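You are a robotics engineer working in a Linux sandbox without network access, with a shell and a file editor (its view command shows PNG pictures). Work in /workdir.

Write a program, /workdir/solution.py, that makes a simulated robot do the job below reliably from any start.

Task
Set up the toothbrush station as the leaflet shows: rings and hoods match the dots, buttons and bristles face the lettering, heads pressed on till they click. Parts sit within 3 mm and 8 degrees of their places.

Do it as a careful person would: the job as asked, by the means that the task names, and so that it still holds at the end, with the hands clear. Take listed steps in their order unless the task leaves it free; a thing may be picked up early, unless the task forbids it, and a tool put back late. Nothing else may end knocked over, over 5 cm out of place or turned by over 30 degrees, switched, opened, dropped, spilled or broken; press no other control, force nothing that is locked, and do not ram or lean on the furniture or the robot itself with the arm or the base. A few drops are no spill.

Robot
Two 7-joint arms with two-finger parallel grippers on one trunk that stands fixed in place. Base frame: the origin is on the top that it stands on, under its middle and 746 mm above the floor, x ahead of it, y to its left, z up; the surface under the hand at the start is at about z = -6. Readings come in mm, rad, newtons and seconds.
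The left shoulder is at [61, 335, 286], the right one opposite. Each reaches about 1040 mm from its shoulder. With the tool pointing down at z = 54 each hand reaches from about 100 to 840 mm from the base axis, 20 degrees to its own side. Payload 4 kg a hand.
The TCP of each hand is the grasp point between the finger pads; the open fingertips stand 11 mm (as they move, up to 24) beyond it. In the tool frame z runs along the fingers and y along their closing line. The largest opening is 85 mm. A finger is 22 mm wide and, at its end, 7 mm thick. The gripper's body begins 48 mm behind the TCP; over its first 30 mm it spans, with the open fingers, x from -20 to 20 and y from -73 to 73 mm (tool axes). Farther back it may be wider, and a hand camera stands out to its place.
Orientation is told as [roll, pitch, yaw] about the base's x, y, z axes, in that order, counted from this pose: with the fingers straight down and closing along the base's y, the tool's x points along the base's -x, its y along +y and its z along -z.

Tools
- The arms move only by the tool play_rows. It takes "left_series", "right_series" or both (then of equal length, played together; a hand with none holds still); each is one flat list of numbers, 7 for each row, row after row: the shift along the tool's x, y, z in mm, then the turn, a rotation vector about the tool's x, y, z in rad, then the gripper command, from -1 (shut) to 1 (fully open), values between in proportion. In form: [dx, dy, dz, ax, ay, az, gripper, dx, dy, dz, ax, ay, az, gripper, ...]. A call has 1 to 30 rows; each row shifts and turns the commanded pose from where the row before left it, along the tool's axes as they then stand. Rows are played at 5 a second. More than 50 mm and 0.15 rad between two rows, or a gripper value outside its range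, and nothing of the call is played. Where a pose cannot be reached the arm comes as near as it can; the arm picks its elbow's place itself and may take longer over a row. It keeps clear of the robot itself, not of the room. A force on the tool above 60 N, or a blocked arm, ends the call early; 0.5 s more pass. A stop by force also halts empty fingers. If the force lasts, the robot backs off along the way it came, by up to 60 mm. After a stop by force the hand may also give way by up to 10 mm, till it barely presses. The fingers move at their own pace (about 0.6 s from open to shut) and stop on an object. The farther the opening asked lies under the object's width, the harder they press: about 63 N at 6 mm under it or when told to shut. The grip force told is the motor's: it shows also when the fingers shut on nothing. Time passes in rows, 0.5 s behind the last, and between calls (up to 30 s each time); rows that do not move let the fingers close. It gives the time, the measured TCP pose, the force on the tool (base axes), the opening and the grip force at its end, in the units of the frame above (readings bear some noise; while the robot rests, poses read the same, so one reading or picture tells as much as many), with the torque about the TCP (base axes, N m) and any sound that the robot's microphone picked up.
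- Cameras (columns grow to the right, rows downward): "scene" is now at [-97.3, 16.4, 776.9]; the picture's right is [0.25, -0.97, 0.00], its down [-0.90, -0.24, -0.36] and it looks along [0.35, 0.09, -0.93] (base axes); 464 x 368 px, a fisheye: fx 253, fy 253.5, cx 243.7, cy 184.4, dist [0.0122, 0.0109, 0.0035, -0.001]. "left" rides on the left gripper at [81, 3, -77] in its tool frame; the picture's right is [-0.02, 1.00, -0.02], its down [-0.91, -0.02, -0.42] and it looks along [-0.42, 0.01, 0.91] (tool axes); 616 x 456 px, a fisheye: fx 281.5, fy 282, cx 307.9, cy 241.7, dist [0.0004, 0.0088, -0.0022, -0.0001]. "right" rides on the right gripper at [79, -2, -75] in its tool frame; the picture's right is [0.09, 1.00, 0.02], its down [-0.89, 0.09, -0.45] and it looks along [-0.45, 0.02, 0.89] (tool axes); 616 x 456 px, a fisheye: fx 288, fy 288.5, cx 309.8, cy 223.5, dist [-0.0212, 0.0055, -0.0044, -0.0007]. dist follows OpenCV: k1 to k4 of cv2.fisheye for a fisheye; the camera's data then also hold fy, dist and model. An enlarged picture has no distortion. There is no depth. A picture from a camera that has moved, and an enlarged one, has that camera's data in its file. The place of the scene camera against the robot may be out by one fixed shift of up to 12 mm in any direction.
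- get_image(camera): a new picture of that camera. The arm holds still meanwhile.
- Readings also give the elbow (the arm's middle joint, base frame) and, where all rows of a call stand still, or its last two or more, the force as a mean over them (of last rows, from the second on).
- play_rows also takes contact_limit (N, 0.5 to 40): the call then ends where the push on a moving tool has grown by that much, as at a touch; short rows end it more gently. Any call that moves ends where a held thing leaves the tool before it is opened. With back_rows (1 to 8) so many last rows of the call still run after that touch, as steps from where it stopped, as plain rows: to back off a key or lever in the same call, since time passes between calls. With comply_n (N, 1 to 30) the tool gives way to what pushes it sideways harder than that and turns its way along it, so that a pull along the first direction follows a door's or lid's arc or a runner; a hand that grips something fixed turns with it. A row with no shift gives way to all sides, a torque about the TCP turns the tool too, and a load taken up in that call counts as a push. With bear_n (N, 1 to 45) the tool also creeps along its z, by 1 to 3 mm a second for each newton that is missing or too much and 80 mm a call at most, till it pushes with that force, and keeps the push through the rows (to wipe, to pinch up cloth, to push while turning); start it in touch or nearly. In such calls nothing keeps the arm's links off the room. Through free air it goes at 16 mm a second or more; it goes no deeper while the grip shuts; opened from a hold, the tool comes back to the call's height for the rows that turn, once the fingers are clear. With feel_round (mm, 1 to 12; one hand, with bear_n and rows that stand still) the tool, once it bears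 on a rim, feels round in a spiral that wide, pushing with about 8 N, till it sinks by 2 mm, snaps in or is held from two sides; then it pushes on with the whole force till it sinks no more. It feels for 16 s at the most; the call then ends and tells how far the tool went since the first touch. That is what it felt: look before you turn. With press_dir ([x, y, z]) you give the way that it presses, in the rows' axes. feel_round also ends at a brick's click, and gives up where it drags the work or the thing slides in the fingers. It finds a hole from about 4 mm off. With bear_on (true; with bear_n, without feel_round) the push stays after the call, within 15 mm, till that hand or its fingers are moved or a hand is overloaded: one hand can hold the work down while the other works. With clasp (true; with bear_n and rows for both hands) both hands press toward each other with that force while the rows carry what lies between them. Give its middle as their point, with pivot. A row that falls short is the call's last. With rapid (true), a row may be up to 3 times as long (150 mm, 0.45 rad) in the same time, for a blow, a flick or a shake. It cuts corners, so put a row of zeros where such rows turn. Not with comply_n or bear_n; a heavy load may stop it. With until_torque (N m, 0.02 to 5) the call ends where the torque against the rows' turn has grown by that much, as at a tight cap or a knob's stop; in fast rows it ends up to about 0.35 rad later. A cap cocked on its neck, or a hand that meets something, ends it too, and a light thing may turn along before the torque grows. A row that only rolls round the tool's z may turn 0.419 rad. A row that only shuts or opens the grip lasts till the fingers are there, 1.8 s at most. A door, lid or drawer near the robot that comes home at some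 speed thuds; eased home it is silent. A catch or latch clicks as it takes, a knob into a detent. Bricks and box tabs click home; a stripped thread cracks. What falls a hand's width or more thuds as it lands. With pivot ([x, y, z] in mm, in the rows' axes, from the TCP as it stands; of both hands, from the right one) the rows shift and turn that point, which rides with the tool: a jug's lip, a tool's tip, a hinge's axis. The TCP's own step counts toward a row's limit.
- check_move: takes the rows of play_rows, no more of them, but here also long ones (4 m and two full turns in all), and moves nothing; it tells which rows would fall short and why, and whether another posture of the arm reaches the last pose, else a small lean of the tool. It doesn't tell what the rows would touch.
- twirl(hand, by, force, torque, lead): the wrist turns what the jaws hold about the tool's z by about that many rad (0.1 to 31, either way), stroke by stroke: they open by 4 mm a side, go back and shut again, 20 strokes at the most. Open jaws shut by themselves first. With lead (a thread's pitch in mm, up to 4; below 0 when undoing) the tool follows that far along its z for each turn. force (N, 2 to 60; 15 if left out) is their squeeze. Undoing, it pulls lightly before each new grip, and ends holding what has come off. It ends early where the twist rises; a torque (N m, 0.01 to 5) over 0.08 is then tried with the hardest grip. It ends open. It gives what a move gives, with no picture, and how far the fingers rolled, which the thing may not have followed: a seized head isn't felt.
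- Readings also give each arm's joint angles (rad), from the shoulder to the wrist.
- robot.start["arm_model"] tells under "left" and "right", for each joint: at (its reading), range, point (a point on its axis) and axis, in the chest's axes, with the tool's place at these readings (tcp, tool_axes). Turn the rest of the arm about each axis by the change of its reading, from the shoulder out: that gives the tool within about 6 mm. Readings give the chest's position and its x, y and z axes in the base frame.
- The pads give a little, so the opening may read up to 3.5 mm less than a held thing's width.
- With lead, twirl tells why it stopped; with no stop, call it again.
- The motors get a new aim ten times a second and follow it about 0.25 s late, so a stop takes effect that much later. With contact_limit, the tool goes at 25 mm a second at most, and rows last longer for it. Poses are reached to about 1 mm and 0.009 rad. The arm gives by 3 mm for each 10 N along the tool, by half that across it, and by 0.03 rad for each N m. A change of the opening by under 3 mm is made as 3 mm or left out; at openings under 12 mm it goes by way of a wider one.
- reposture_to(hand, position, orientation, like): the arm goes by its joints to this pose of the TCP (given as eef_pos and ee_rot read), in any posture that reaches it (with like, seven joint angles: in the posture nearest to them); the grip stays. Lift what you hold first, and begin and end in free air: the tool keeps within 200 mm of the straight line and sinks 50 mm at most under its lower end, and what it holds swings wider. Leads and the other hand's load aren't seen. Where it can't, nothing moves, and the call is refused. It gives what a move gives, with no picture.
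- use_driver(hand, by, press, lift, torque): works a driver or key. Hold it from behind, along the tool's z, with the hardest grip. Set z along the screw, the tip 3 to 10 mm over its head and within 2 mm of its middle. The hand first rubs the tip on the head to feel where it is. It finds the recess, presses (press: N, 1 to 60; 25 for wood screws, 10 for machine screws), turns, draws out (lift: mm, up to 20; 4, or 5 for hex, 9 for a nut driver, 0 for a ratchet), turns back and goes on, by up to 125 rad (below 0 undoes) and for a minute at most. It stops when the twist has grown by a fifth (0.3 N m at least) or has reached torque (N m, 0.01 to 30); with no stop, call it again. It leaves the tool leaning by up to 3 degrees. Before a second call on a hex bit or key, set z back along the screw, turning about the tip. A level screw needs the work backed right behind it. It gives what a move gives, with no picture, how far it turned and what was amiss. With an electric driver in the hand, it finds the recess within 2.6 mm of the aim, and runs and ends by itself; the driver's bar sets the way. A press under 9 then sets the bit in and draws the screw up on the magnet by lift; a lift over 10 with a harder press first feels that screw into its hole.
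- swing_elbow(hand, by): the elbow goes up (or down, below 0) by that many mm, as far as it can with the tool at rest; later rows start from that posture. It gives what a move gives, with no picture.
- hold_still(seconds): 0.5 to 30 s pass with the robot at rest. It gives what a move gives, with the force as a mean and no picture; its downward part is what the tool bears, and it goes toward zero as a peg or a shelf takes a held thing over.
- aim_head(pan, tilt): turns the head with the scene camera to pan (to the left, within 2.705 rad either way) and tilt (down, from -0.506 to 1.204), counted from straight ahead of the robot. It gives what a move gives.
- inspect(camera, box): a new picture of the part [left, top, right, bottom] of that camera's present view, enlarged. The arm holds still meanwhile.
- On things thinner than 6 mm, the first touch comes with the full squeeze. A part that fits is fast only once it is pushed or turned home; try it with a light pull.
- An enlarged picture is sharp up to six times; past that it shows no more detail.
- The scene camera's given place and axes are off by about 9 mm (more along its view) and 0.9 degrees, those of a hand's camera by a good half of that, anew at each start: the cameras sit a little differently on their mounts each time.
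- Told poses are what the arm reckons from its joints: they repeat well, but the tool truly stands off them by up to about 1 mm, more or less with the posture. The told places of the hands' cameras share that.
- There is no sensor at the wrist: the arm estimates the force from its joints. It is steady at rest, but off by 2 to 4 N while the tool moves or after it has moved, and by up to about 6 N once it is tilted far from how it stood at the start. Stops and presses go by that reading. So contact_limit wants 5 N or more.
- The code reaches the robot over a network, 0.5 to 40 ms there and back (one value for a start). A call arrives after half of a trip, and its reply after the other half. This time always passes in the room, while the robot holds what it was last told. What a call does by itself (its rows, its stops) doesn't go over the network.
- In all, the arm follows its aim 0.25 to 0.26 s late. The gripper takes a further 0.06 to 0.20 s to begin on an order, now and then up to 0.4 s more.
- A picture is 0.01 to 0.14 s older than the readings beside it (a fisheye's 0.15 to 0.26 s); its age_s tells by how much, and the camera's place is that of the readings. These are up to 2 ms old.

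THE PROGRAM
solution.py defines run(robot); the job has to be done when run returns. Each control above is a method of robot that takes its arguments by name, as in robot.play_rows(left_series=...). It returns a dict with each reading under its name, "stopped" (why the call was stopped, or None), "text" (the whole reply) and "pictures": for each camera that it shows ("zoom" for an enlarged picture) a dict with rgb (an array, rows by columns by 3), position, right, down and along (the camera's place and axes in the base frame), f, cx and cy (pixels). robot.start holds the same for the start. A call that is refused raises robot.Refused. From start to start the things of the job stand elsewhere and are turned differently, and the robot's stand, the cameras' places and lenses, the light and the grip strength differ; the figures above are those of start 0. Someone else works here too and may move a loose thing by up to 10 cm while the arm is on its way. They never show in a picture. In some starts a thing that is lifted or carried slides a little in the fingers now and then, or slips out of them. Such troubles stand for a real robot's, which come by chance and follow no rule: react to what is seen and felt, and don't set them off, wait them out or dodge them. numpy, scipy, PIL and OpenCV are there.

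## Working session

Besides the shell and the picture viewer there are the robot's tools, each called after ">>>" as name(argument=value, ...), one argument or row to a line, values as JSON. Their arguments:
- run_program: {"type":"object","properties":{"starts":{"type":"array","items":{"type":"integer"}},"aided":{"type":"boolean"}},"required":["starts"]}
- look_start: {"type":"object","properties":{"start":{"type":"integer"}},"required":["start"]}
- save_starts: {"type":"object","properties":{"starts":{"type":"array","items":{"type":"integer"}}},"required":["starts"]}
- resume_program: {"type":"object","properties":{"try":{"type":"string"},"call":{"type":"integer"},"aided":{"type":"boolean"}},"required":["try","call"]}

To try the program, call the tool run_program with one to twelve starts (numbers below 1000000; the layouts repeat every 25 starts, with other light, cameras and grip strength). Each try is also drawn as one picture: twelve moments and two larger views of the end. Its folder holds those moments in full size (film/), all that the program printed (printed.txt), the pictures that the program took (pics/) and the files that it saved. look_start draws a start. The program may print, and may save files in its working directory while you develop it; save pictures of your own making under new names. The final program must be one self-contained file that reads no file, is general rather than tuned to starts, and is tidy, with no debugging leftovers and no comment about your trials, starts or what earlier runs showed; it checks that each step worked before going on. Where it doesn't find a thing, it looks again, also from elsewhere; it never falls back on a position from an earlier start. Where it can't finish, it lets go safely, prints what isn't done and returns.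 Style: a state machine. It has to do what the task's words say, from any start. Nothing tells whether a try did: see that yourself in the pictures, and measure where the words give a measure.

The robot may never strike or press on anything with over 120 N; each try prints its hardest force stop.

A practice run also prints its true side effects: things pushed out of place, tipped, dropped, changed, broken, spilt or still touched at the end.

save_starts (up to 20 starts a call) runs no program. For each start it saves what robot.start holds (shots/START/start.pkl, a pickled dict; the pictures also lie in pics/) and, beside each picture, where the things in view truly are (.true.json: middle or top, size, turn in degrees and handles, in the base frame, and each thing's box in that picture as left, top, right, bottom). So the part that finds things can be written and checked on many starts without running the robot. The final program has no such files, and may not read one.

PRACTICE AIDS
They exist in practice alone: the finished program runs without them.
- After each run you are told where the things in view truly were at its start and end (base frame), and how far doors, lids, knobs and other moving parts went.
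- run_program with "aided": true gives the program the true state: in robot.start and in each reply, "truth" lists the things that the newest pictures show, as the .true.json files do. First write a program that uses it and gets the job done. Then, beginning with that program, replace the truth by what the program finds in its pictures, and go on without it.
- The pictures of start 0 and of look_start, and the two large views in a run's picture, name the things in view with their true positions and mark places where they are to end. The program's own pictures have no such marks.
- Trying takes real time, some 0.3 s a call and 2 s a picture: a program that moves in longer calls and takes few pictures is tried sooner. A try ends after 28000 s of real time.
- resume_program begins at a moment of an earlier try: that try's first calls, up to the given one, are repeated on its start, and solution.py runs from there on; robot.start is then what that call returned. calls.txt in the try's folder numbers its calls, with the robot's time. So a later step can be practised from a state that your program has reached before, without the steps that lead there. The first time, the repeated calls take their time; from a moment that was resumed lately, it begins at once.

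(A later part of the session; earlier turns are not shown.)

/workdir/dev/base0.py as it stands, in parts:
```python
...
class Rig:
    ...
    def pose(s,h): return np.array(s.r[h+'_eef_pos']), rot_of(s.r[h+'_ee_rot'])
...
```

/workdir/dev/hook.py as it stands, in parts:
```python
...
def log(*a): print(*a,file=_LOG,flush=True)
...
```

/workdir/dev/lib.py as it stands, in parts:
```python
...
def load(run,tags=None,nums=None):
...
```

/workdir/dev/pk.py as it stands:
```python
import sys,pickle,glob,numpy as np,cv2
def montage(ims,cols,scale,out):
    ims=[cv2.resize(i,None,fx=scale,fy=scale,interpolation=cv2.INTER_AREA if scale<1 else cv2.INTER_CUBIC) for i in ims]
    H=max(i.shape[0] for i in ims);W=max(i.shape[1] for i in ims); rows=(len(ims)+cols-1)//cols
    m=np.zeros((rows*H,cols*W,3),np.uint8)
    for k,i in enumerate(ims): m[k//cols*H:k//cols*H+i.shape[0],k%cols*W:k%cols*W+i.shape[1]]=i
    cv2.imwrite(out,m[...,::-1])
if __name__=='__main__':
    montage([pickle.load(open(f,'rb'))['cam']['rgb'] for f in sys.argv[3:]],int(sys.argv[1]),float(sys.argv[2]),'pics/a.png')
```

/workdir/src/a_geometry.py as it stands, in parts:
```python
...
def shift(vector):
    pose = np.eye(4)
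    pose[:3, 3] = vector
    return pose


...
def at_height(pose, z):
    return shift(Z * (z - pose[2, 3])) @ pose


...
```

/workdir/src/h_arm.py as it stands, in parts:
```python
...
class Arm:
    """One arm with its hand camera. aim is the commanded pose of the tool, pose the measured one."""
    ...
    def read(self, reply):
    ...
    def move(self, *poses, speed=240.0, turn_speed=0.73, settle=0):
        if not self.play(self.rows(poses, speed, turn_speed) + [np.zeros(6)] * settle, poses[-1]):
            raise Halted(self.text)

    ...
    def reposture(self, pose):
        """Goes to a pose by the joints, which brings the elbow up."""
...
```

```bash
cd /workdir && cat src/k_job.py; cat dev/hook.py
```

```text
# ---------------------------------------------------------------- the job

STEPS = (("timer", "tray"), ("beaker",), ("handle",), ("ring",), ("head",), ("hood",))
# How far a part goes into or over its host, and how far under its width the fingers are told to shut.
ENTRY = {"timer": 22, "tray": 22, "beaker": 22, "handle": 22, "ring": 33, "head": 24, "hood": 27.5}
SQUEEZE = {"timer": 5, "tray": 5, "beaker": 5, "handle": 8, "ring": 4, "head": 11, "hood": 4}
# Camera places over one half of the table (x, y, azimuth) and round a spot (distance, azimuth, tilt).
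LOOKOUTS = ((170, 460, QUARTER), (430, 410, 0.0), (410, 130, 0.0), (170, 110, -QUARTER))
CLOSE_LOOKS = ((330, -2.6, -0.1), (380, -QUARTER, 0.2), (290, -0.2, -0.42), (320, 1.2, -0.1))
TILES = corners((70, 320, 570), (-510, -255, 0, 255, 510), [20])
NEARBY = (2, 2, 1, 0.004, 0.004, 0.15)
IN_HAND = (3, 0.3, 3, 0.01, 0.15, 0.02)
MOST_TRIES = 6

State = enum.Enum("State", "PREPARE SURVEY CHOOSE APPROACH GRASP LIFT CARRY AIM INSERT PRESS RELEASE VERIFY "
                           "SEARCH RECOVER INSPECT FINISH DONE")


class Seat:
    """A part's place: at an offset in the frame of the station or of the part in the seat below."""

    def __init__(self, kind, offset, colour=None, below=None, after=None):
        self.kind = kind
        self.offset = offset
        self.colour = colour
        self.below = below
        self.after = after or below
        self.part = None
        self.tries = 0

    def __str__(self):
        return f"{self.colour} {self.kind}" if self.colour else self.kind

    @property
    def ready(self):
        return self.part is None and self.tries < MOST_TRIES and (self.after is None or self.after.part is not None)

    def takes(self, part):
        return (part.kind, part.colour) == (self.kind, self.colour)


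def seats_for(colours):
    """All seats in the leaflet's order, for the dots' colours from left to right."""
    wells = [Seat(kind, (*at, WELL_FLOOR)) for kind, at, _ in WELLS]
    handles = [seat for seat in wells if seat.kind == "handle"]
    rings = [Seat("ring", (0, 0, 128), colours[COLUMNS.index(seat.offset[0])], seat) for seat in handles]
    heads = [Seat("head", (0, 0, 137), None, ring.below, ring) for ring in rings]
    hoods = [Seat("hood", (0, -4.25, 50), ring.colour, head) for ring, head in zip(rings, heads)]
    return wells + rings + heads + hoods


class Job:
    """The state machine. Each state is the method of its name, which returns the next state."""

    def __init__(self, robot):
        self.robot = robot
        self.arms = [Arm(robot, name) for name in ("left", "right")]
        self.scene = None
        self.seats = []
        self.seat = None        # the seat that is being filled
        self.move = None        # the planned Move of a part
        self.held = None        # the part's pose in the tool's frame while it is gripped
        self.place = None       # the tool's pose that puts the part into its seat
        self.lost = []          # parts that are no longer where they were
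        self.surveys = 0
        self.halts = 0
        self.misses = 0

    def run(self):
        state = State.PREPARE
        while state is not State.DONE:
            try:
                state = getattr(self, state.name.lower())()
            except (Halted, self.robot.Refused):
                self.halts += 1
                state = State.RECOVER if self.halts < 12 else State.DONE

    # -------- helpers

    def idle(self, arm):
        return self.arms[arm is self.arms[0]]

    def parking(self, arm):
        middle = self.scene.station.middle[1] if self.scene else 0.0
        return hand_pose((260, np.clip(middle + arm.side * 400, -500, 420), 350), 0)

    def park(self, arm):
        goal = self.parking(arm)
        if norm((arm.aim - goal)[:3].ravel()) > 3:
            arm.move(at_height(arm.aim, TRAVEL_Z))
            arm.reposture(goal)

    def travel(self, arm, goal, *but):
        """Brings the tool over all things to above a goal."""
        if np.abs(arm.joints - arm.posture(arm.aim, strict=False)).max() > 0.5:
            arm.move(at_height(arm.aim, TRAVEL_Z))
            arm.reposture(arm.aim)
        body = hand_skin(round(max(arm.opening, arm.asked)))[::3]
        for part in but:
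            body = np.vstack([body, apply(self.held, part.shape.points)])
        arm.move(*route(arm, arm.aim, goal, body, self.scene.prisms(*but)[len(self.scene.robot):], 100), settle=2)

    def look_round(self, arm, spot, radius):
        """Views of a spot from several sides."""
        views = []
        for distance, azimuth, tilt in CLOSE_LOOKS:
            pose = arm.viewpoint(spot, distance, arm.side * azimuth, tilt)
            if self.scene:
                pose = arm.viewpoint(spot, distance + 50, arm.side * azimuth, tilt)
                if crowding(apply(pose, hand_skin(round(FULL_OPENING))), self.scene.prisms()) > 0:
                    continue
            if strain(arm, pose) < np.inf:
                arm.move(*arm.arc(arm.aim, pose), pose, settle=2)
                views.append(arm.look(ball(spot, radius)))
        return views

    def loose(self):
        return [part for part in self.scene.parts if all(seat.part is not part for seat in self.seats)]

    def missing(self):
        """How many parts of each (kind, colour) are still to be found."""
        return (collections.Counter((seat.kind, seat.colour) for seat in self.seats)
                - collections.Counter((part.kind, part.colour) for part in self.scene.parts))

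    def find_missing(self, views, area, fallen):
        for (kind, colour), count in sorted(self.missing().items(), key=lambda item: -SHAPES[item[0][0]].radius):
            sides = (-Z, *SIDES[kind]) if fallen or kind == "hood" else (-Z,)
            self.scene.find_parts(kind, colour, count, views, area, sides)
            if kind == "handle" and "rack" not in self.scene.props:
                self.scene.find_rack(views)

    def lose(self, part):
        self.scene.parts.remove(part)
        self.lost.append(part)
        return State.SEARCH

    def host(self, seat):
        return seat.below.part if seat.below else self.scene.station

    def goal(self, seat, host):
        facing = self.scene.station if seat.kind == "head" else host
        return standing(host.point(seat.offset), yaw_of(facing.pose))

    def plan(self, parts, goals, *but):
        """The best Move of one of the parts to one of the goals."""
        best = None
        for part, arm in sorted(itertools.product(parts, self.arms), key=lambda pair: -pair[1].side * pair[0].middle[1]):
            prisms = self.scene.prisms(part, *but) + [Prism(outline(800, 100, at=self.parking(self.idle(arm))[:2, 3]))]
            best = plan_move(arm, part, goals, prisms, best.cost if best else np.inf) or best
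        return best

    def holding(self):
        return self.move.arm.opening > max(self.move.arm.asked + 1, self.move.width - 5)

    # -------- states

    def prepare(self):
        for arm in self.arms:
            arm.move(at_height(arm.aim, max(arm.aim[2, 3], 310)),
                     shift((320, arm.shoulder[1], 350) - arm.aim[:3, 3]) @ arm.aim)
        self.robot.aim_head(pan=0.0, tilt=1.05)
        for arm in self.arms:
            arm.reposture(self.parking(arm))
        return State.SURVEY

    def survey(self):
        """Both hands look over the table. The first time, the station's dots show how their cameras sit."""
        self.surveys += 1
        views, station = [], self.scene and self.scene.station
        for arm in self.arms:
            for x, y, azimuth in LOOKOUTS:
                spot = np.array([x, arm.side * y, 0.0])
                pose = arm.viewpoint(spot, 440, arm.side * azimuth, -0.42)
                arm.move(*arm.arc(arm.aim, pose), pose, settle=2)
                views.append(arm.look(ball(spot, 400)))
                station = station or find_station(views[-1], STATION_TOP - 5)
                views += [arm.look(tile + corners((-150, 150), (-150, 150), [0])) for tile in TILES if arm.faces(tile)]
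            if station and not self.scene:
                views += self.look_round(arm, station.point(DOTS.mean(0)), 115)
            self.park(arm)
        if not self.scene:
            for reach in (20, 5):
                sightings = read_dots(views, station, reach)
                station, misfit = calibrate(sightings, station)
            balance(views, station)
            self.scene = Scene(station, [arm.shoulder for arm in self.arms])
            self.seats = seats_for(dot_colours(sightings))
        for kind in OWN_SIZE:
            self.scene.find_prop(kind, views)
        for fallen in (False, True):
            self.find_missing(views, TABLE, fallen)
        return State.CHOOSE

    def choose(self):
        """Takes the next seat in the leaflet's order and plans how to fill it."""
        for kinds in STEPS:
            for self.seat in (seat for seat in self.seats if seat.kind in kinds and seat.ready):
                host = self.host(self.seat)
                goals = [self.goal(self.seat, host) @ spin for spin in spins(self.seat.kind)]
                self.move = self.plan(filter(self.seat.takes, self.loose()), goals, *[host] * (self.seat.kind == "hood"))
                if self.move:
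                    self.seat.tries += 1
                    return State.APPROACH
        return State.INSPECT

    def approach(self):
        """Comes down over the part, looking twice whether it and its neighbours are still there."""
        arm, part = self.move.arm, self.move.part
        self.park(self.idle(arm))
        arm.asked = self.move.opening
        self.travel(arm, self.move.pick)
        views = [arm.look(ball(part.middle, 120))]
        for other in self.loose():
            if self.scene.gone(other, views[0]):
                return self.lose(other)
        self.scene.track(part, views, ON_SUPPORT)
        arm.move(shift(Z * self.move.clearance) @ self.move.pick, speed=100, settle=2)
        views.append(arm.look(ball(part.middle, part.shape.radius + 12)))
        if part.kind == "hood":
            part.pose = oriented(part, views, self.scene.blockers(part)).pose
        if not self.scene.track(part, views, NEARBY):
            return self.lose(part)
        return State.GRASP if norm(rotvec(inverse(arm.pose) @ self.move.pick)) < 0.3 else State.CHOOSE

    def grasp(self):
        arm, part = self.move.arm, self.move.part
        pick = self.move.pick
        above = shift(Z * self.move.clearance) @ pick
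        arm.move(arm.trimmed(above), speed=50)
        arm.feel(pick, 8)
        if (arm.pose - pick)[2, 3] < 3:
            arm.grip(self.move.width - SQUEEZE[part.kind])
            if self.holding() and arm.opening < self.move.width + 1.5:
                self.held = centred(inverse(arm.pose) @ part.pose @ self.move.spin, self.move.grasp)
                self.misses = 0
                return State.LIFT
            arm.grip(self.move.opening)
        arm.move(above, speed=60)
        return self.lose(part)

    def lift(self):
        arm, part = self.move.arm, self.move.part
        rack = self.scene.props.get("rack")
        if part.kind == "handle" and rack and Prism(rack.points()).beside(part.middle) < 0:
            self.loosen(arm, part, rack)
        arm.move(shift(Z * 30) @ arm.aim, speed=40)
        return State.CARRY if self.holding() else State.RECOVER

    def loosen(self, arm, handle, rack):
        """A handle that stands askew jams in its socket: it is turned square while it is pressed down and rocked."""
        askew = wrap(yaw_of(handle.pose) - yaw_of(rack.pose), np.pi)
        twist = -askew if abs(askew) < 0.91 else -wrap(askew, QUARTER)
        if abs(twist) < 0.1:
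            return
        pivot, start = shift(handle.point((0, 0, 9))), arm.aim
        count = 8 * int(abs(twist) / 0.09 + 1)
        arm.move(shift(Z * -11) @ start, speed=15)
        poses = [shift(Z * -11) @ pivot @ turn(rack.pose[:3, 0] * 0.06 * np.sin(index * np.pi / 4))
                 @ turn(Z * twist * index / count) @ inverse(pivot) @ start for index in range(1, count + 1)]
        arm.move(*poses)
        arm.move(shift(Z * 11) @ arm.aim, speed=30)

    def carry(self):
        arm, part = self.move.arm, self.move.part
        self.place = self.move.goal @ inverse(self.held)
        self.travel(arm, self.place, part)
        return State.AIM if self.holding() else State.RECOVER

    def aim(self):
        """Hovers over the seat and sees how the part hangs in the fingers and where its host stands."""
        arm, part, host = self.move.arm, self.move.part, self.host(self.seat)
        entry = ENTRY[part.kind] * part.scale
        arm.move(shift(Z * (entry + 20)) @ self.place, speed=100, settle=2)
        part.pose = arm.pose @ self.held
        view = arm.look(np.vstack([ball(part.middle, part.shape.radius + 5), ball(self.move.goal[:3, 3] + Z * 10, 38)]))
        seen = fit(part, [view], IN_HAND, frame=arm.pose)
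        self.seen = seen, agreement(part, [view]), agreement(seen, [view])
        found = fit(host, [view], (1.5, 1.5, 0.5, 0, 0, 0.002 if host.kind == "station" else 0.05), self.scene.blockers(host))
        self.found = found, agreement(found, [view], self.scene.blockers(host))
        goal = self.goal(self.seat, found) @ inverse(self.goal(self.seat, host)) @ self.move.goal
        self.place = goal @ inverse(self.held)
        return State.INSERT

    def insert(self):
        arm, part = self.move.arm, self.move.part
        arm.move(arm.trimmed(shift(Z * (ENTRY[part.kind] * part.scale + 5)) @ self.place), speed=50)
        arm.feel(shift(Z * -6) @ self.place, 8)
        if (arm.pose - self.place)[2, 3] < (10 if part.kind == "head" else 3.5):
            return State.PRESS if part.kind == "head" else State.RELEASE
        self.misses += 1
        return State.AIM if self.misses < 3 else State.RELEASE

    def press(self):
        arm = self.move.arm
        for force in (15, 30, 44):
            arm.play([np.zeros(6)] * 6, arm.aim, bear_n=force)
            arm.aim = arm.pose
        return State.RELEASE

    def release(self):
        arm, part = self.move.arm, self.move.part
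        part.pose = self.place @ self.held
        arm.grip(self.move.width + 7)
        self.held = None
        arm.move(shift(Z * (part.top + 12 - lowest_point(arm.pose, arm.asked))) @ arm.aim,
                 speed=80, settle=2)
        return State.VERIFY

    def verify(self):
        arm, part = self.move.arm, self.move.part
        view = arm.look(ball(part.middle, part.shape.radius + 18))
        self.scene.track(part, [view], NEARBY)
        self.seat.part = part
        return State.CHOOSE

    def search(self):
        """Looks round where parts were last seen."""
        while self.lost:
            spot = self.lost.pop().middle * (1, 1, 0)
            arm = self.arms[int(spot[1] < self.scene.station.middle[1])]
            self.park(self.idle(arm))
            arm.move(at_height(arm.aim, TRAVEL_Z))
            arm.asked = FULL_OPENING
            self.find_missing(self.look_round(arm, spot, 170), area_round(spot[None], 170), True)
        return State.SURVEY if self.missing() and self.surveys < 3 else State.CHOOSE

    def recover(self):
        return State.FINISH

    def inspect(self):
        return State.FINISH

    def finish(self):
        for arm in self.arms:
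            self.park(arm)
        return State.DONE


def run(robot):
    Job(robot).run()
import pickle,time
_LOG=open('log.txt','w'); _N=[0,0]
np.set_printoptions(precision=2,suppress=True,linewidth=200)
def log(*a): print(*a,file=_LOG,flush=True)
class Spy:
    def __init__(s,robot):
        s._r=robot; s.start=robot.start; s.Refused=robot.Refused; s.truth=robot.start.get('truth')
    def __getattr__(s,k):
        f=getattr(s._r,k)
        def g(**kw):
            try: r=f(**kw)
            except s.Refused as e:
                log('   REFUSED',k,e); raise
            _N[0]+=1; s.last=r
            if r.get('pictures'): s.truth=r.get('truth')
            h=kw.get('hand') or ('left' if 'left_series' in kw else 'right')
            ex=[l for l in r['text'].split('\n') if l and not l.startswith(('t:','left_','right_','chest','head pan','left joints','right joints'))]
            if h+'_eef_pos' in r:
                o={a:b for a,b in kw.items() if 'series' not in a and a not in('position','orientation','like','hand')}
                log('   #%d %.1f'%(_N[0],r['t']),k[:4],len(kw.get(h+'_series',[]))//7,o or '',h[0],r[h+'_eef_pos'],r[h+'_ee_rot'],'F',r[h+'_ft_force'],'Tz',r[h+'_ft_torque'][2],'o',r[h+'_opening'],r[h+'_gripper_force'],'q',np.round(r[h+'_joint angles'],1).tolist(),r['stopped'] or '',ex or '')
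            elif k=='check_move' and 'every row' not in r['text']: log('   #%d'%_N[0],r['text'][:400])
            return r
        return g
_look=Arm.look
def _spy_look(self,points):
    v=_look(self,points); r=self.robot.last; c=dict(r['pictures']['zoom']); v.number=_N[0]
    c['rgb']=cv2.imencode('.png',c['rgb'])[1]
    pickle.dump(dict(cam=c,hand=self.name,pose=self.pose,opening=self.opening,truth=r.get('truth'),correction=self.camera.correction,bias=self.camera.bias,white=self.camera.white,tag=getattr(self,'tag','')),open('v%04d.pkl'%_N[0],'wb'))
    log('   look #%d'%_N[0],getattr(self,'tag',''))
    return v
Arm.look=_spy_look
def _ps(P): return '(%.1f %.1f %.1f | %.1f° lean %.1f°)'%(*P[:3,3],np.degrees(yaw_of(P)),np.degrees(lean_of(P)))
_J=[None]
def _vs(th):
    c=[t for t in (_J[0].robot.truth or []) if t['name'].endswith(str(th))]
    if not c: return ''
    t=min(c,key=lambda t:norm(th.middle-t['centre']))
    if norm(th.middle-t['centre'])>20 and th.kind in('head','handle','beaker'): return ''
    return ' TRUTH-err %s %.1f° tilt %s'%(np.round(th.middle-t['centre'],1),np.degrees(wrap(yaw_of(th.pose)-np.radians(t['yaw']),2*np.pi/SYMMETRY[th.kind]))*(SYMMETRY[th.kind]<3),t['tilt'])
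def _wrap(name):
    f=getattr(Job,name)
    def g(self):
        _J[0]=self
        for a in self.arms: a.tag=name.upper()+(' '+self.move.part.kind if self.move else '')
        log('>>',name.upper(),'#%d'%_N[0]); t=time.process_time()
        try: r=f(self)
        except Exception as e: log('!! EXC',type(e).__name__,[l for l in str(e).split('\n') if not l.startswith(('t:','left_','right_','chest','head pan'))]); raise
        m=self.move
        if name in('survey','search'):
            for th in self.scene.things() if self.scene else (): log(' =',th,_ps(th.pose),'%.3f'%th.scale,_vs(th))
            if self.scene and self.missing(): log('!! missing',dict(self.missing()))
        if name=='choose' and m: log('==',m.part,m.arm.name,'cost %.1f'%m.cost,'tilt %.2f %.2f'%(np.pi-lean_of(m.pick),np.pi-lean_of(m.goal@m.grasp)),'w %.1f'%m.width,m.opening,'grasp',m.grasp[:3,3],_ps(m.part.pose),'cpu %.1f'%(time.process_time()-t))
        if name=='aim' and hasattr(self,'seen'):
            s,a0,a1=self.seen; D=inverse(m.arm.pose)@s.pose; H=self.held
            log(' * inhand',m.part,'foot',(D-H)[:3,3],'rot',np.degrees(rotvec(D@inverse(H))),np.array(a0),np.array(a1),_vs(m.part))
            f_,a=self.found; h=self.host(self.seat); log(' * host',h,(f_.pose-h.pose)[:3,3],'%.1f°'%np.degrees(yaw_of(f_.pose)-yaw_of(h.pose)),np.array(a),_vs(f_))
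        if name in('insert','press'): log(' *',name,m.part,(m.arm.pose-self.place)[:3,3],r.name,'clicks',m.arm.clicks)
        if name in('choose','aim','press','inspect','search','recover'):
            R=self.robot; self.robot=None
            for a in self.arms: a.robot=None
            try: open('job%04d_%s.pkl'%(_N[0],r.name),'wb').write(_dumps(self))
            finally:
                self.robot=R
                for a in self.arms: a.robot=R
        return r
    setattr(Job,name,g)
import io
class _P(pickle.Pickler):
    def persistent_id(s,o):
        if isinstance(o,type) and globals().get(o.__name__) is o: return o.__name__
class _U(pickle.Unpickler):
    def persistent_load(s,n): return globals()[n]
def _dumps(o): b=io.BytesIO(); _P(b).dump(o); return b.getvalue()
if 'Job' in globals():
    for _s in State:
        if hasattr(Job,_s.name.lower()): _wrap(_s.name.lower())
    _track=Scene.track
    def _tr(self,th,*a,**k):
        P=th.pose; r=_track(self,th,*a,**k); log(' * track',th,r,(th.pose-P)[:3,3],'%.1f°'%np.degrees(wrap(yaw_of(th.pose)-yaw_of(P))),np.array(getattr(self,'last',0)),_vs(th)); return r
    Scene.track=_tr
if 'run' in globals(): run2=run
def run(robot):
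    robot=Spy(robot); t0=time.time()
    try: run2(robot)
    except Exception:
        import traceback; print(traceback.format_exc()[-700:]); log(traceback.format_exc())
    log('wall',time.time()-t0,'cpu',time.process_time())
```

```bash
cd /workdir && ls runs runs/017_start26 | head -150; cat dev/lib.py dev/show.py; cat build.py
```

```text
runs:
002_start3
003_start3
004_start3
005_start3
007_start0
007_start1
007_start2
007_start3
007_start4
007_start5
007_start6
007_start7
007_start8
007_start9
008_start2
008_start7
009_start0
009_start1
009_start2
009_start27
009_start3
009_start5
010_start2
010_start7
010_start8
011_start7
012_start7
013_start7
014_start7
016_start26
016_start30
017_start26
017_start28

runs/017_start26:
calls.txt
film
film.png
job0079_APPROACH.pkl
job0092_INSERT.pkl
job0097_APPROACH.pkl
job0110_INSERT.pkl
job0115_APPROACH.pkl
job0128_INSERT.pkl
job0133_APPROACH.pkl
job0144_INSERT.pkl
job0149_APPROACH.pkl
job0163_INSERT.pkl
job0168_APPROACH.pkl
job0180_FINISH.pkl
job0181_FINISH.pkl
job0182_FINISH.pkl
job0183_FINISH.pkl
job0184_FINISH.pkl
job0185_FINISH.pkl
job0186_FINISH.pkl
job0187_FINISH.pkl
job0188_FINISH.pkl
job0189_FINISH.pkl
job0190_FINISH.pkl
log.txt
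pics
printed.txt
solution.py
v0007.pkl
v0008.pkl
v0009.pkl
v0010.pkl
v0011.pkl
v0013.pkl
v0014.pkl
v0015.pkl
v0016.pkl
v0017.pkl
v0018.pkl
v0020.pkl
v0021.pkl
v0022.pkl
v0023.pkl
v0024.pkl
v0025.pkl
v0026.pkl
v0027.pkl
v0029.pkl
v0030.pkl
v0031.pkl
v0032.pkl
v0033.pkl
v0034.pkl
v0035.pkl
v0037.pkl
v0039.pkl
v0041.pkl
v0045.pkl
v0046.pkl
v0047.pkl
v0048.pkl
v0049.pkl
v0051.pkl
v0052.pkl
v0053.pkl
v0054.pkl
v0055.pkl
v0057.pkl
v0058.pkl
v0059.pkl
v0060.pkl
v0061.pkl
v0062.pkl
v0063.pkl
v0065.pkl
v0066.pkl
v0067.pkl
v0068.pkl
v0069.pkl
v0071.pkl
v0073.pkl
v0075.pkl
v0077.pkl
v0083.pkl
v0085.pkl
v0092.pkl
v0097.pkl
v0101.pkl
v0103.pkl
v0110.pkl
v0115.pkl
v0119.pkl
v0121.pkl
v0128.pkl
v0133.pkl
v0135.pkl
v0137.pkl
v0144.pkl
v0149.pkl
v0151.pkl
v0153.pkl
v0163.pkl
v0168.pkl
v0173.pkl
v0175.pkl
import glob,pickle,sys,time
sys.path.insert(0,'/workdir/dev')
for _f in sorted(glob.glob('/workdir/src/*.py')): exec(compile(open(_f).read(),_f,'exec'))
from pk import montage
np.set_printoptions(precision=2,suppress=True,linewidth=200)
def raw(run):
    return [pickle.load(open(f,'rb')) for f in sorted(glob.glob(f'/workdir/runs/{run}/v*.pkl'))]
def survey(i):
    V=raw(f'007_start{i}')[:36]; cams={}
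    for v in V:
        if 'dist' in v['cam']: cams.setdefault(v['hand'],Camera(v['hand'],v['cam']))
    views=[]
    for v in V:
        if 'dist' not in v['cam']:
            w=View(cams[v['hand']],v['cam']); w.tag=v['tag']; w.read=v['read']; views.append(w)
    truth={}
    for v in V:
        for t in v['truth']: truth[(t['name'],tuple(np.round(np.array(t['centre'])/6)))]=t
    T=[]
    for t in truth.values():
        if not any(u['name']==t['name'] and norm(np.array(u['centre'])-t['centre'])<4 for u in T): T.append(t)
    return cams,views,T
_C={}
def load(run,tags=None,nums=None):
    out=[]
    for f in sorted(glob.glob(f'/workdir/runs/{run}/v*.pkl')):
        n=int(f[-8:-4])
        if nums is not None and n not in nums: continue
        d=pickle.load(open(f,'rb'))
        if tags is not None and not any(t in d['tag'] for t in tags): continue
        d['cam']['rgb']=cv2.imdecode(d['cam']['rgb'],1)
        c=Camera.__new__(Camera); c.name=d['hand']; c.correction=d['correction']; c.white=d['white']; c.bias=d.get('bias',np.zeros(3))
        v=View(c,d['cam'],[s.moved(d['pose']) for s in finger_solids(round(d['opening']))]); v.raw=d['cam']['rgb']; v.tag=d['tag']; v.number=n; v.truth=d['truth']; v.tool=d['pose']; v.opening=d['opening']; out.append(v)
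    return out
def label(im,t):
    im=np.ascontiguousarray(im); cv2.putText(im,t,(5,24),0,0.8,(255,255,0),2); return im
def gain(im): return np.clip(im*(200/np.percentile(im,99)),0,255).astype(np.uint8)
def draw(v,things,blockers=(),crop=None,size=300,text=''):
    im=gain(v.raw); k=1; o=np.zeros(2)
    if crop is not None:
        u=v.project(crop); c=(u.min(0)+u.max(0))/2; h=np.ptp(u,axis=0).max()*0.6+6; k=size/(2*h); o=c-h
    else: k=size/im.shape[0]
    im=cv2.warpAffine(v.raw,np.array([[k,0,-o[0]*k],[0,k,-o[1]*k]]),(size,size),flags=cv2.INTER_LINEAR); im=gain(im)
    for t in things:
        e=contour(t,v,blockers)
        for u,p in zip((v.project(e.points)-o)*k,e.painted): cv2.circle(im,tuple((u*8).round().astype(int).tolist()),6,(255,0,255) if p else(0,255,255),-1,cv2.LINE_AA,3)
    cv2.putText(im,text,(3,14),0,0.45,(255,255,0),1); return im
def tpose(t): return standing([t['centre'][0],t['centre'][1],t['foot_top_z'][0]],np.radians(t['yaw']))@shift((0,1.75*('head' in t['name']),0))
def tthing(t,s):
    w=t['name'].split(); return Thing(w[-1],s,tpose(t),w[0] if w[-1] in('ring','hood') else None)
def tri(obs):
    A=np.zeros((3,3)); b=np.zeros(3)
    for v,u in obs:
        d=unit(v.pose[:3,:3]@np.r_[(np.array(u)-v.centre)/v.focal,1]); M=np.eye(3)-np.outer(d,d); A+=M; b+=M@v.eye
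    return np.linalg.solve(A,b)
def onz(v,u,z):
    d=v.pose[:3,:3]@np.r_[(np.array(u)-v.centre)/v.focal,1]; return v.eye+d*(z-v.eye[2])/d[2]
from lib import *
a=sys.argv; nums=[int(x) for x in a[4:] if x.isdigit()] or None; tags=[x for x in a[4:] if not x.isdigit()] or None
montage([label(gain(v.raw),f'{v.number} {v.tag}') for v in load(a[1],tags,nums)],int(a[2]),float(a[3]),'/workdir/pics/a.png')
import glob,sys
parts=[open(f).read().rstrip('\n') for f in sorted(glob.glob('/workdir/src/*.py'))+sys.argv[1:]]
open('/workdir/solution.py','w').write('\n\n\n'.join(parts)+'\n')
import runpy
assert callable(runpy.run_path('/workdir/solution.py')['run'])
```

View /workdir/start0/pics/000_scene.png

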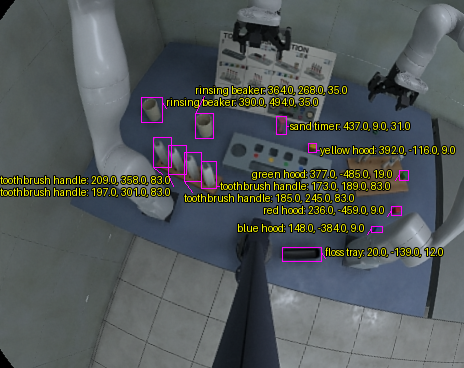

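```bash
cd /workdir && grep -n -A70 '>> CHOOSE #149' runs/017_start26/log.txt | cut -c1-260
```

```text
240:>> CHOOSE #149
241-== handle left cost 2.9 tilt 0.00 0.00 w 26.2 40 grasp [  0.     0.   121.61] (304.7 147.6 3.9 | -3.3° lean 0.0°) cpu 1.5
242->> APPROACH #149
243-   #150 238.7 play 14  l [305.8, 147.6, 206.9] [0.001, 0.0, 1.506] F [0.2, -0.9, -0.7] Tz 0.1 o 39.6 0.0 q [0.4, 0.1, -0.3, 2.1, 0.0, 0.9, 0.9]  
244-   look #151 APPROACH handle
245- * track handle True [-0.28  0.14 -0.08] 3.1° [0.78 0.91]  TRUTH-err [-0.6 -0.2 -0.1] 4.8° tilt 0
246-   #152 240.0 play 3  l [305.0, 147.9, 196.9] [0.001, 0.0, 1.558] F [0.4, -0.3, -1.5] Tz 0.12 o 39.6 0.1 q [0.4, 0.2, -0.3, 2.1, 0.1, 0.9, 0.9]  
247-   look #153 APPROACH handle
248- * track handle True [-0.18  0.9  -1.  ] 0.4° [0.78 0.91]  TRUTH-err [-0.6  0.4 -1.1] 5.2° tilt 0
249->> GRASP #153
250-   #154 240.8 play 1  l [304.8, 147.7, 194.7] [0.002, 0.0, 1.576] F [-0.9, 0.2, -0.4] Tz 0.0 o 39.6 0.0 q [0.4, 0.2, -0.3, 2.1, 0.1, 0.9, 0.9]  
251-   #155 244.3 play 15 {'contact_limit': 8} l [305.6, 148.3, 124.6] [0.003, -0.009, 1.576] F [1.2, -1.0, 1.3] Tz 0.12 o 39.6 0.1 q [0.4, 0.3, -0.3, 2.2, 0.1, 0.6, 0.8]  
252-   #156 245.9 play 1  l [305.6, 148.3, 124.9] [0.002, -0.009, 1.576] F [1.1, -1.0, 1.4] Tz 0.11 o 26.5 73.4 q [0.4, 0.3, -0.3, 2.2, 0.1, 0.6, 0.8]  
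253->> LIFT #156
254-   #157 247.2 play 4  l [305.8, 148.0, 124.7] [0.0, -0.009, 1.576] F [-2.8, 1.5, 27.8] Tz 0.02 o 26.5 73.3 q [0.4, 0.3, -0.3, 2.2, 0.1, 0.6, 0.8]  
255-   #158 251.1 play 16  l [306.6, 147.2, 124.3] [-0.005, -0.003, 1.435] F [-1.8, 3.7, 26.0] Tz 0.01 o 26.5 74.1 q [0.4, 0.3, -0.3, 2.2, 0.2, 0.6, 0.9]  
256-   #159 252.0 play 2  l [305.5, 148.1, 124.5] [0.0, -0.002, 1.436] F [1.0, -0.4, -1.4] Tz 0.06 o 26.5 73.2 q [0.4, 0.3, -0.3, 2.2, 0.2, 0.6, 0.9]  
257-   #160 253.3 play 4  l [305.2, 148.5, 155.5] [-0.002, -0.004, 1.436] F [0.4, 0.2, -2.4] Tz 0.01 o 26.5 73.4 q [0.4, 0.2, -0.3, 2.2, 0.1, 0.8, 0.9]  
258->> CARRY #160
259-   #161 257.9 play 20  l [293.4, -235.0, 230.6] [0.0, 0.0, -0.15] F [1.2, 0.0, -1.9] Tz 0.13 o 26.5 73.7 q [1.0, 0.9, -0.6, 0.9, 0.4, 1.5, 1.9]  
260->> AIM #161
261-   #162 259.4 play 5  l [294.1, -234.5, 173.8] [0.0, -0.002, -0.157] F [0.7, 0.1, -1.3] Tz 0.11 o 26.5 74.0 q [0.9, 0.9, -0.6, 1.0, 0.5, 1.3, 1.9]  
262-   look #163 AIM handle
263- * inhand handle foot [-1.03  0.63  1.61] rot [-0.48  1.11  1.21] [0.52 0.83] [0.73 0.86]  TRUTH-err [-0.7 -0.3 -1.2] 6.0° tilt 0
264- * host station [-0.22  0.32 -0.4 ] 0.1° [0.75 0.  ] 
265->> INSERT #163
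266-   #164 260.4 play 2  l [294.7, -234.6, 158.6] [0.0, 0.0, -0.148] F [0.8, -0.6, -1.6] Tz 0.11 o 26.5 73.4 q [0.9, 0.9, -0.6, 1.0, 0.5, 1.3, 1.8]  
267-   #165 262.7 play 7 {'contact_limit': 8} l [294.8, -234.2, 130.8] [-0.002, -0.002, -0.148] F [2.6, 1.1, -0.8] Tz 0.09 o 26.5 73.9 q [0.9, 0.9, -0.6, 1.1, 0.5, 1.2, 1.8] stopped in row 7 (left hand): the force on the tool changed by as much as was asked; t
268- * insert handle [ 0.35 -0.1  -0.61] RELEASE clicks 0
269->> RELEASE #165
270-   #166 263.6 play 1  l [294.8, -234.2, 130.6] [-0.002, 0.0, -0.148] F [2.8, 1.1, -1.0] Tz 0.09 o 33.2 0.0 q [0.9, 0.9, -0.6, 1.1, 0.5, 1.2, 1.8]  
271-   #167 265.5 play 7  l [294.8, -234.3, 207.1] [-0.002, -0.002, -0.148] F [0.8, 0.3, -1.2] Tz 0.04 o 33.2 0.1 q [0.9, 0.9, -0.6, 1.0, 0.5, 1.4, 1.9]  
272->> VERIFY #167
273-   look #168 VERIFY handle
274- * track handle True [ 1.7   0.04 -0.74] -3.1° [0.74 0.92]  TRUTH-err [ 1.1  0.2 -1.3] 3.4° tilt 0
275->> CHOOSE #168
276-== handle left cost 2.7 tilt 0.00 0.00 w 29.2 43 grasp [  0.    0.  121.4] (319.2 259.5 4.0 | 82.3° lean 0.0°) cpu 0.3
277->> APPROACH #168
278-   #169 267.0 play 3  l [294.7, -233.7, 330.1] [-0.004, 0.0, -0.15] F [2.0, -0.3, 0.6] Tz 0.06 o 43.3 0.2 q [1.0, 0.8, -0.6, 0.6, 0.4, 1.8, 2.0]  
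279-   #170 269.2 repo 0  l [295.1, -234.2, 329.6] [0.0, 0.002, -0.149] F [-0.9, 0.7, -0.9] Tz 0.13 o 43.3 0.1 q [1.2, 0.8, -0.0, 0.6, 0.0, 1.8, 2.1]  
280-   #171 275.9 play 30  l [387.8, 143.8, 209.8] [0.002, 0.006, -3.0] F [1.2, 0.3, -0.7] Tz 0.02 o 43.3 0.0 q [1.2, 0.3, 0.9, 1.9, -0.3, 1.0, -0.3]  
281-   #172 279.0 play 13  l [320.1, 259.9, 209.5] [0.003, -0.002, -1.705] F [-0.2, -0.8, -1.1] Tz -0.01 o 43.3 0.0 q [1.7, 0.1, 1.5, 2.2, -0.1, 0.9, -1.5]  
282-   look #173 APPROACH handle
283- * track handle True [ 1.18 -0.04 -0.  ] 0.4° [0.9  0.92]  TRUTH-err [0.4 0.5 0. ] -0.3° tilt 0
284-   #174 280.2 play 3  l [320.6, 259.2, 195.3] [0.004, -0.002, -1.698] F [0.4, 0.3, 0.1] Tz 0.09 o 43.3 0.1 q [1.5, 0.2, 1.4, 2.2, -0.2, 0.9, -1.4]  
285-   look #175 APPROACH handle
286- * track handle True [-0.04 -0.16 -0.16] -0.0° [0.9  0.93]  TRUTH-err [ 0.3  0.3 -0.1] -0.3° tilt 0
287->> GRASP #175
288-   #176 281.0 play 1  l [320.6, 259.0, 196.2] [0.004, -0.002, -1.698] F [0.8, 0.9, -0.5] Tz 0.06 o 43.3 0.0 q [1.5, 0.2, 1.4, 2.2, -0.2, 0.9, -1.4]  
289-   #177 284.5 play 15 {'contact_limit': 8} l [320.2, 259.8, 125.5] [-0.007, 0.007, -1.698] F [0.2, 1.0, 0.6] Tz 0.02 o 43.3 0.1 q [1.2, 0.4, 1.1, 2.3, -0.5, 0.7, -1.1]  
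290-   #178 286.2 play 1  l [320.1, 259.7, 125.6] [-0.009, 0.005, -1.698] F [0.3, 0.7, 0.6] Tz 0.02 o 29.3 73.4 q [1.2, 0.4, 1.1, 2.3, -0.5, 0.7, -1.1]  
291->> LIFT #178
292-   #179 287.5 play 4  l [320.1, 259.8, 155.8] [-0.009, 0.005, -1.698] F [0.0, 1.5, -2.6] Tz 0.04 o 29.3 73.3 q [1.3, 0.3, 1.3, 2.3, -0.4, 0.8, -1.2]  
293->> CARRY #179
294-   #180 290.2 play 4  l [319.5, 260.7, 329.1] [-0.002, 0.002, -1.698] F [0.5, -0.1, -3.0] Tz 0.1 o 29.3 73.2 q [2.1, 0.3, 2.2, 1.9, -0.2, 1.4, -1.3]  
295-   REFUSED reposture_to it found no way there; nothing moved
296-!! EXC Refused ['it found no way there; nothing moved']
297->> RECOVER #180
298->> FINISH #180
299-   #181 290.9 play 1  l [319.6, 260.3, 329.4] [-0.002, 0.003, -1.698] F [0.5, 0.2, -2.7] Tz 0.08 o 29.3 73.2 q [2.1, 0.3, 2.2, 1.9, -0.2, 1.4, -1.3]  
300-   REFUSED reposture_to it found no way there; nothing moved
301-!! EXC Refused ['it found no way there; nothing moved']
302->> RECOVER #181
303->> FINISH #181
304-   #182 291.7 play 1  l [319.6, 260.3, 329.4] [-0.002, 0.003, -1.698] F [0.5, 0.1, -2.7] Tz 0.06 o 29.3 73.0 q [2.1, 0.3, 2.2, 1.9, -0.2, 1.4, -1.3]  
305-   REFUSED reposture_to it found no way there; nothing moved
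306-!! EXC Refused ['it found no way there; nothing moved']
307->> RECOVER #182
308->> FINISH #182
309-   #183 292.4 play 1  l [319.6, 260.3, 329.4] [-0.002, 0.003, -1.698] F [0.5, 0.1, -2.7] Tz 0.06 o 29.3 73.7 q [2.1, 0.3, 2.2, 1.9, -0.2, 1.4, -1.3]  
310-   REFUSED reposture_to it found no way there; nothing moved
```

```bash
cd /workdir && grep -E '^( \*| =|==|!!|wall)|REFUSED' runs/017_start28/log.txt | cut -c1-220 | head -90; python - <<'E'
import pickle
s=pickle.load(open('/workdir/shots/0/start.pkl','rb')) if __import__('os').path.exists('/workdir/shots/0/start.pkl') else None
if s: 
    import numpy as np
    for k,v in s['arm_model']['left'].items(): print(k,np.round(v,3).tolist())
E
```

```text
 = station (270.7 -58.5 -2.6 | -99.3° lean 0.0°) 0.930 
 = leaflet (422.8 -24.1 -2.6 | -96.5° lean 0.0°) 1.060 
 = board (228.0 -375.0 -2.6 | 94.4° lean 0.0°) 0.944 
 = rack (258.0 270.0 -2.6 | 79.8° lean 0.0°) 0.930 
 = handle (243.6 193.0 3.1 | -20.0° lean 0.0°) 0.930  TRUTH-err [ 1.6  0.  -0.1] -1.0° tilt 0
 = handle (271.2 346.7 3.1 | 6.9° lean 0.0°) 0.930  TRUTH-err [ 1.2 -0.3 -0. ] 4.9° tilt 0
 = handle (261.8 295.5 3.3 | -10.5° lean 0.0°) 0.930  TRUTH-err [ 0.8 -0.5  0.1] 3.5° tilt 0
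 = handle (252.8 243.8 2.9 | -176.9° lean 0.0°) 0.930  TRUTH-err [ 0.8 -0.2 -0.3] 0.1° tilt 0
 = tray (14.9 -192.6 -2.6 | 71.0° lean 0.0°) 0.930  TRUTH-err [ 3.9  6.4 -0.7] -0.0° tilt 0
 = beaker (352.7 234.9 -2.5 | 0.0° lean 0.0°) 0.930  TRUTH-err [ 1.7 -0.1 -0.2] -0.0° tilt 0
 = beaker (103.5 224.8 -2.8 | 0.0° lean 0.0°) 0.930  TRUTH-err [ 0.5  0.8 -0.5] 0.0° tilt 0
 = head (273.8 -387.8 6.8 | -93.9° lean 0.0°) 0.930 
 = head (280.3 -359.8 6.9 | -85.6° lean 0.0°) 0.930 
 = head (276.2 -293.5 6.9 | -71.7° lean 0.0°) 0.930 
 = head (286.6 -440.5 6.9 | -98.2° lean 0.0°) 0.930 
 = timer (457.8 293.2 -2.5 | 0.0° lean 0.0°) 0.930  TRUTH-err [ 1.8 -0.8  0. ] -0.0° tilt 0
 = blue hood (376.8 -325.1 -2.0 | 97.3° lean 0.0°) 0.930  TRUTH-err [-0.2 -1.1  0.5] 0.3° tilt 0
 = green hood (108.5 -139.7 -2.6 | 119.8° lean 0.0°) 0.930  TRUTH-err [ 0.5 -0.7 -0.1] 0.8° tilt 0
 = yellow hood (240.6 -332.3 7.0 | 94.3° lean 0.0°) 0.930  TRUTH-err [-0.4 -0.3 -0.5] 0.3° tilt 0
 = red hood (123.6 -416.8 -2.3 | 16.8° lean 0.0°) 0.930  TRUTH-err [-1.4  0.2  0.1] -1.2° tilt 0
 = blue ring (322.0 -556.1 -2.6 | 0.0° lean 0.0°) 0.930  TRUTH-err [-1.  -0.1 -0.5] 0.0° tilt 0
 = green ring (514.2 -394.2 -3.0 | 0.0° lean 0.0°) 0.930  TRUTH-err [-0.8 -0.2 -0.9] 0.0° tilt 0
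 = yellow ring (404.6 -512.6 -2.7 | 0.0° lean 0.0°) 0.930  TRUTH-err [-0.4 -0.6 -0.6] -0.0° tilt 0
 = red ring (384.8 -374.7 -2.5 | 0.0° lean 0.0°) 0.930  TRUTH-err [-0.2 -0.7 -0.4] 0.0° tilt 0
== timer left cost 1.8 tilt 0.00 0.00 w 22.3 36 grasp [ 0.    0.   73.53] (457.8 293.2 -2.5 | 0.0° lean 0.0°) cpu 0.3
 * track timer True [-2.13  0.35  0.08] 0.0° [0.84 0.86]  TRUTH-err [-0.3 -0.4  0.1] -0.0° tilt 0
 * track timer True [0.64 0.08 0.68] 0.0° [0.95 0.84]  TRUTH-err [ 0.2 -0.3  0.8] -0.0° tilt 0
 * inhand timer foot [ 0.16 -0.65  0.45] rot [-0.08  0.17 -0.  ] [0.59 0.73] [0.92 0.69]  TRUTH-err [-0.1 -1.1  0.4] -0.0° tilt 0
 * host station [-0.76  0.58 -0.23] 0.0° [0.87 0.  ] 
 * insert timer [ 0.55 -0.79  1.03] RELEASE clicks 0
 * track timer True [ 0.88 -0.05  0.61] -0.0° [0.85 0.88]  TRUTH-err [ 0.1 -0.5  0.5] -0.0° tilt 0
== tray left cost 5.6 tilt 0.00 0.00 w 29.4 43 grasp [ 0.    0.   46.12] (14.9 -192.6 -2.6 | 71.0° lean 0.0°) cpu 0.1
 * track tray True [-1.92 -0.25 -0.02] -0.1° [0.62 0.77]  TRUTH-err [ 2.   6.1 -0.8] -0.1° tilt 0
 * track tray True [-0.53 -0.93 -0.55] 0.0° [0.73 0.81]  TRUTH-err [ 1.4  5.2 -1.3] -0.1° tilt 0
 * inhand tray foot [-3.65 -0.42  1.27] rot [ 0.21 -5.43  0.37] [0.58 0.91] [0.74 0.91]  TRUTH-err [ 1.2  5.3 -0.4] -0.6° tilt 0
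 * host station [-1.05 -0.61 -0.31] -0.0° [0.77 0.  ] 
 * insert tray [-0.02  0.17 19.14] AIM clicks 0
 * inhand tray foot [-1.42 -0.03  2.49] rot [-0.01 -2.34 -0.4 ] [0.6  0.89] [0.71 0.89]  TRUTH-err [ 1.3  5.1 -0.6] -0.6° tilt 1
 * host station [-0.71 -0.72 -0.03] -0.0° [0.77 0.  ] 
 * insert tray [ 0.36 -0.6  17.56] AIM clicks 0
 * inhand tray foot [-1.32 -0.09  1.53] rot [ 0.04  0.19 -0.52] [0.6 0.9] [0.72 0.92]  TRUTH-err [ 1.1  4.9 -1. ] -0.6° tilt 2
 * host station [-0.68 -0.78 -0.23] -0.0° [0.76 0.  ] 
 * insert tray [ 0.03 -0.74 17.26] RELEASE clicks 0
 * track tray True [-0.07  0.57  0.66] -0.4° [0.78 0.91]  TRUTH-err [  0.5   5.4 -10.1] -0.7° tilt 12
== beaker left cost 1.8 tilt 0.00 0.00 w 49.8 64 grasp [ 0.    0.   71.47] (352.7 234.9 -2.5 | 0.0° lean 0.0°) cpu 0.4
 * track beaker True [-1.12 -0.24 -0.11] 0.0° [0.84 0.53]  TRUTH-err [ 0.6 -0.4 -0.3] -0.0° tilt 0
 * track beaker True [-0.41 -0.26 -1.25] 0.0° [0.95 0.61]  TRUTH-err [ 0.1 -0.6 -1.6] -0.0° tilt 0
 * inhand beaker foot [ 0.01 -0.86 -0.54] rot [ 0.24 -0.13  0.  ] [0.6  0.67] [0.9  0.68]  TRUTH-err [-0.4 -0.8 -2. ] 0.0° tilt 0
 * host station [-0.63  0.63 -0.09] 0.0° [0.89 0.  ] 
 * insert beaker [ 0.39 -0.5  -1.66] RELEASE clicks 0
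 * track beaker True [ 0.85  0.41 -1.11] 0.0° [0.94 0.79]  TRUTH-err [-0.3 -0.4 -1.3] -0.0° tilt 0
== beaker right cost 3.7 tilt 0.25 0.25 w 49.8 64 grasp [ 2.49  0.   71.16] (103.5 224.8 -2.8 | 0.0° lean 0.0°) cpu 0.3
 * track beaker True [ 1.52 -0.32 -0.02] 0.0° [0.89 0.46]  TRUTH-err [ 2.   0.5 -0.5] 0.0° tilt 0
 * track beaker True [-0.29  0.16  0.6 ] 0.0° [0.92 0.54]  TRUTH-err [1.7 0.7 0.1] 0.0° tilt 0
 * inhand beaker foot [-1.12 -1.44  0.37] rot [ 0.37 -0.75 -0.  ] [0.47 0.62] [0.86 0.72]  TRUTH-err [-0.3 -1.   0.3] -0.0° tilt 1
 * host station [0.4  0.43 0.41] -0.0° [0.86 0.  ] 
 * insert beaker [-0.3   0.75  0.12] RELEASE clicks 0
 * track beaker True [ 0.8  -0.51 -0.2 ] -0.0° [0.86 0.84]  TRUTH-err [ 1.2 -0.6  0.1] -0.0° tilt 0
== handle left cost 2.5 tilt 0.00 0.00 w 24.2 38 grasp [  0.     0.   113.43] (243.6 193.0 3.1 | -20.0° lean 0.0°) cpu 1.3
 * track handle True [-1.18 -0.36 -0.01] -0.5° [0.86 0.91]  TRUTH-err [ 0.4 -0.3 -0.1] -1.4° tilt 0
 * track handle True [ 0.07 -0.46 -0.16] -0.2° [0.92 0.93]  TRUTH-err [ 0.4 -0.8 -0.2] -1.6° tilt 0
 * inhand handle foot [ 0.29 -2.87 -0.71] rot [ 1.39  0.73 -0.22] [0.56 0.69] [0.86 0.76]  TRUTH-err [-0.  -1.9 -1.5] -0.2° tilt 2
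 * host station [-0.87  0.98 -0.77] 0.0° [0.7 0. ] 
 * insert handle [-0.87 -0.3  19.46] AIM clicks 0
 * inhand handle foot [ 0.32 -2.79 -0.19] rot [ 1.48  0.69 -0.42] [0.55 0.68] [0.87 0.78]  TRUTH-err [-0.5 -1.3 -1.8] -0.2° tilt 2
 * host station [-0.81  0.64 -1.09] 0.1° [0.69 0.  ] 
 * insert handle [-0.86 -0.76 -0.11] RELEASE clicks 0
 * track handle True [-0.52  0.04  0.23] -1.7° [0.91 0.92]  TRUTH-err [-0.1 -0.8 -1.4] -2.0° tilt 0
== handle left cost 7.4 tilt 0.00 0.00 w 22.1 36 grasp [  0.     0.   133.06] (271.2 346.7 3.1 | 6.9° lean 0.0°) cpu 0.8
 * track handle True [ 0.27 -0.19 -0.07] -2.9° [0.74 0.87]  TRUTH-err [ 1.5  0.6 -0.1] 3.0° tilt 0
 * track handle True [-0.15  1.37 -1.37] -3.6° [0.78 0.9 ]  TRUTH-err [ 1.2  1.7 -1.5] -0.7° tilt 0
 * inhand handle foot [0.86 2.11 0.3 ] rot [-1.38  1.56  0.78] [0.37 0.78] [0.71 0.87]  TRUTH-err [ 2.2 -2.6 -3.9] -1.2° tilt 2
 * host station [-0.11 -0.54 -0.01] 0.1° [0.79 0.  ] 
 * insert handle [ 0.45 -0.92 -3.63] RELEASE clicks 0
 * track handle True [ 0.37  0.13 -1.1 ] -1.9° [0.76 0.9 ]  TRUTH-err [ 1.8 -2.  -1.6] -3.1° tilt 0
== handle left cost 6.8 tilt 0.00 0.00 w 22.1 36 grasp [  0.     0.   133.06] (261.8 295.5 3.3 | -10.5° lean 0.0°) cpu 0.6
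 * track handle True [-0.55 -0.57  0.03] -5.3° [0.9 0.9]  TRUTH-err [ 0.3 -0.1  0.2] -1.8° tilt 0
 * track handle True [0.16 0.23 0.27] -1.5° [0.89 0.93]  TRUTH-err [0.3 0.1 0.4] -3.2° tilt 0
   REFUSED reposture_to it found no way there; nothing moved
!! EXC Refused ['it found no way there; nothing moved']
   REFUSED reposture_to it found no way there; nothing moved
!! EXC Refused ['it found no way there; nothing moved']
   REFUSED reposture_to it found no way there; nothing moved
!! EXC Refused ['it found no way there; nothing moved']
   REFUSED reposture_to it found no way there; nothing moved
!! EXC Refused ['it found no way there; nothing moved']
   REFUSED reposture_to it found no way there; nothing moved
!! EXC Refused ['it found no way there; nothing moved']
   REFUSED reposture_to it found no way there; nothing moved
!! EXC Refused ['it found no way there; nothing moved']
at [0.241, 0.369, -0.425, 1.378, 0.151, 1.425, 2.48]
range [[-3.054, 3.054], [-2.199, 2.199], [-3.054, 3.054], [0.035, 2.531], [-3.054, 3.054], [-2.042, 2.042], [-3.054, 3.054]]
point [[60.0, 330.0, -128.3], [61.3, 335.2, 0.0], [136.5, 323.3, 196.2], [206.5, 300.1, 393.4], [365.3, 168.2, 364.3], [447.8, 103.6, 349.0], [447.8, 103.3, 181.6]]
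axis [[0.0, 0.0, -1.0], [0.239, 0.971, 0.0], [0.35, -0.086, 0.933], [0.591, 0.793, -0.149], [0.78, -0.609, -0.144], [0.615, 0.788, -0.0], [0.001, -0.001, -1.0]]Traceback (most recent call last):
  File "<stdin>", line 5, in <module>
    return _wrapfunc(a, 'round', decimals=decimals, out=out)
    return _wrapit(obj, method, *args, **kwds)
    result = getattr(arr, method)(*args, **kwds)
numpy._core._exceptions._UFuncOutputCastingError: Cannot cast ufunc 'multiply' output from dtype('float64') to dtype('bool') with casting rule 'same_kind'
```

```bash
cd /workdir && sed -n 175,184p runs/017_start26/calls.txt | cut -c1-150; cat > dev/e9.py <<'E'
def run(robot):
    a=Arm(robot,'left'); a.asked=21
    def t(name,f):
        log('--',name)
        try: f()
        except Exception as e: log('EXC',str(e)[-200:])
    t('same, like current',lambda:robot.reposture_to(hand='left',position=a.pose[:3,3].tolist(),orientation=[0,0,-1.698]))
    def sw():
        r=robot.swing_elbow(hand='left',by=200); a.read(r); log(r['left_elbow'])
    t('swing',sw)
    t('swing',sw)
    t('repo',lambda:a.reposture(a.aim))
    t('up',lambda:a.move(at_height(a.aim,420)))
    t('repo',lambda:a.reposture(a.aim))
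    t('out',lambda:a.move(shift((120,-100,0))@a.aim))
    t('repo',lambda:a.reposture(a.aim))
    t('swing',sw)
    t('repo',lambda:a.reposture(a.aim))
E
python build.py dev/e9.py dev/hook.py; rm -f log.txt
```

```text
175 280.2 s inspect
176 281.0 s play_rows
177 284.5 s play_rows
178 286.2 s play_rows
179 287.5 s play_rows
180 290.2 s play_rows
181 290.9 s play_rows
182 291.7 s play_rows
183 292.4 s play_rows
184 293.1 s play_rows
```

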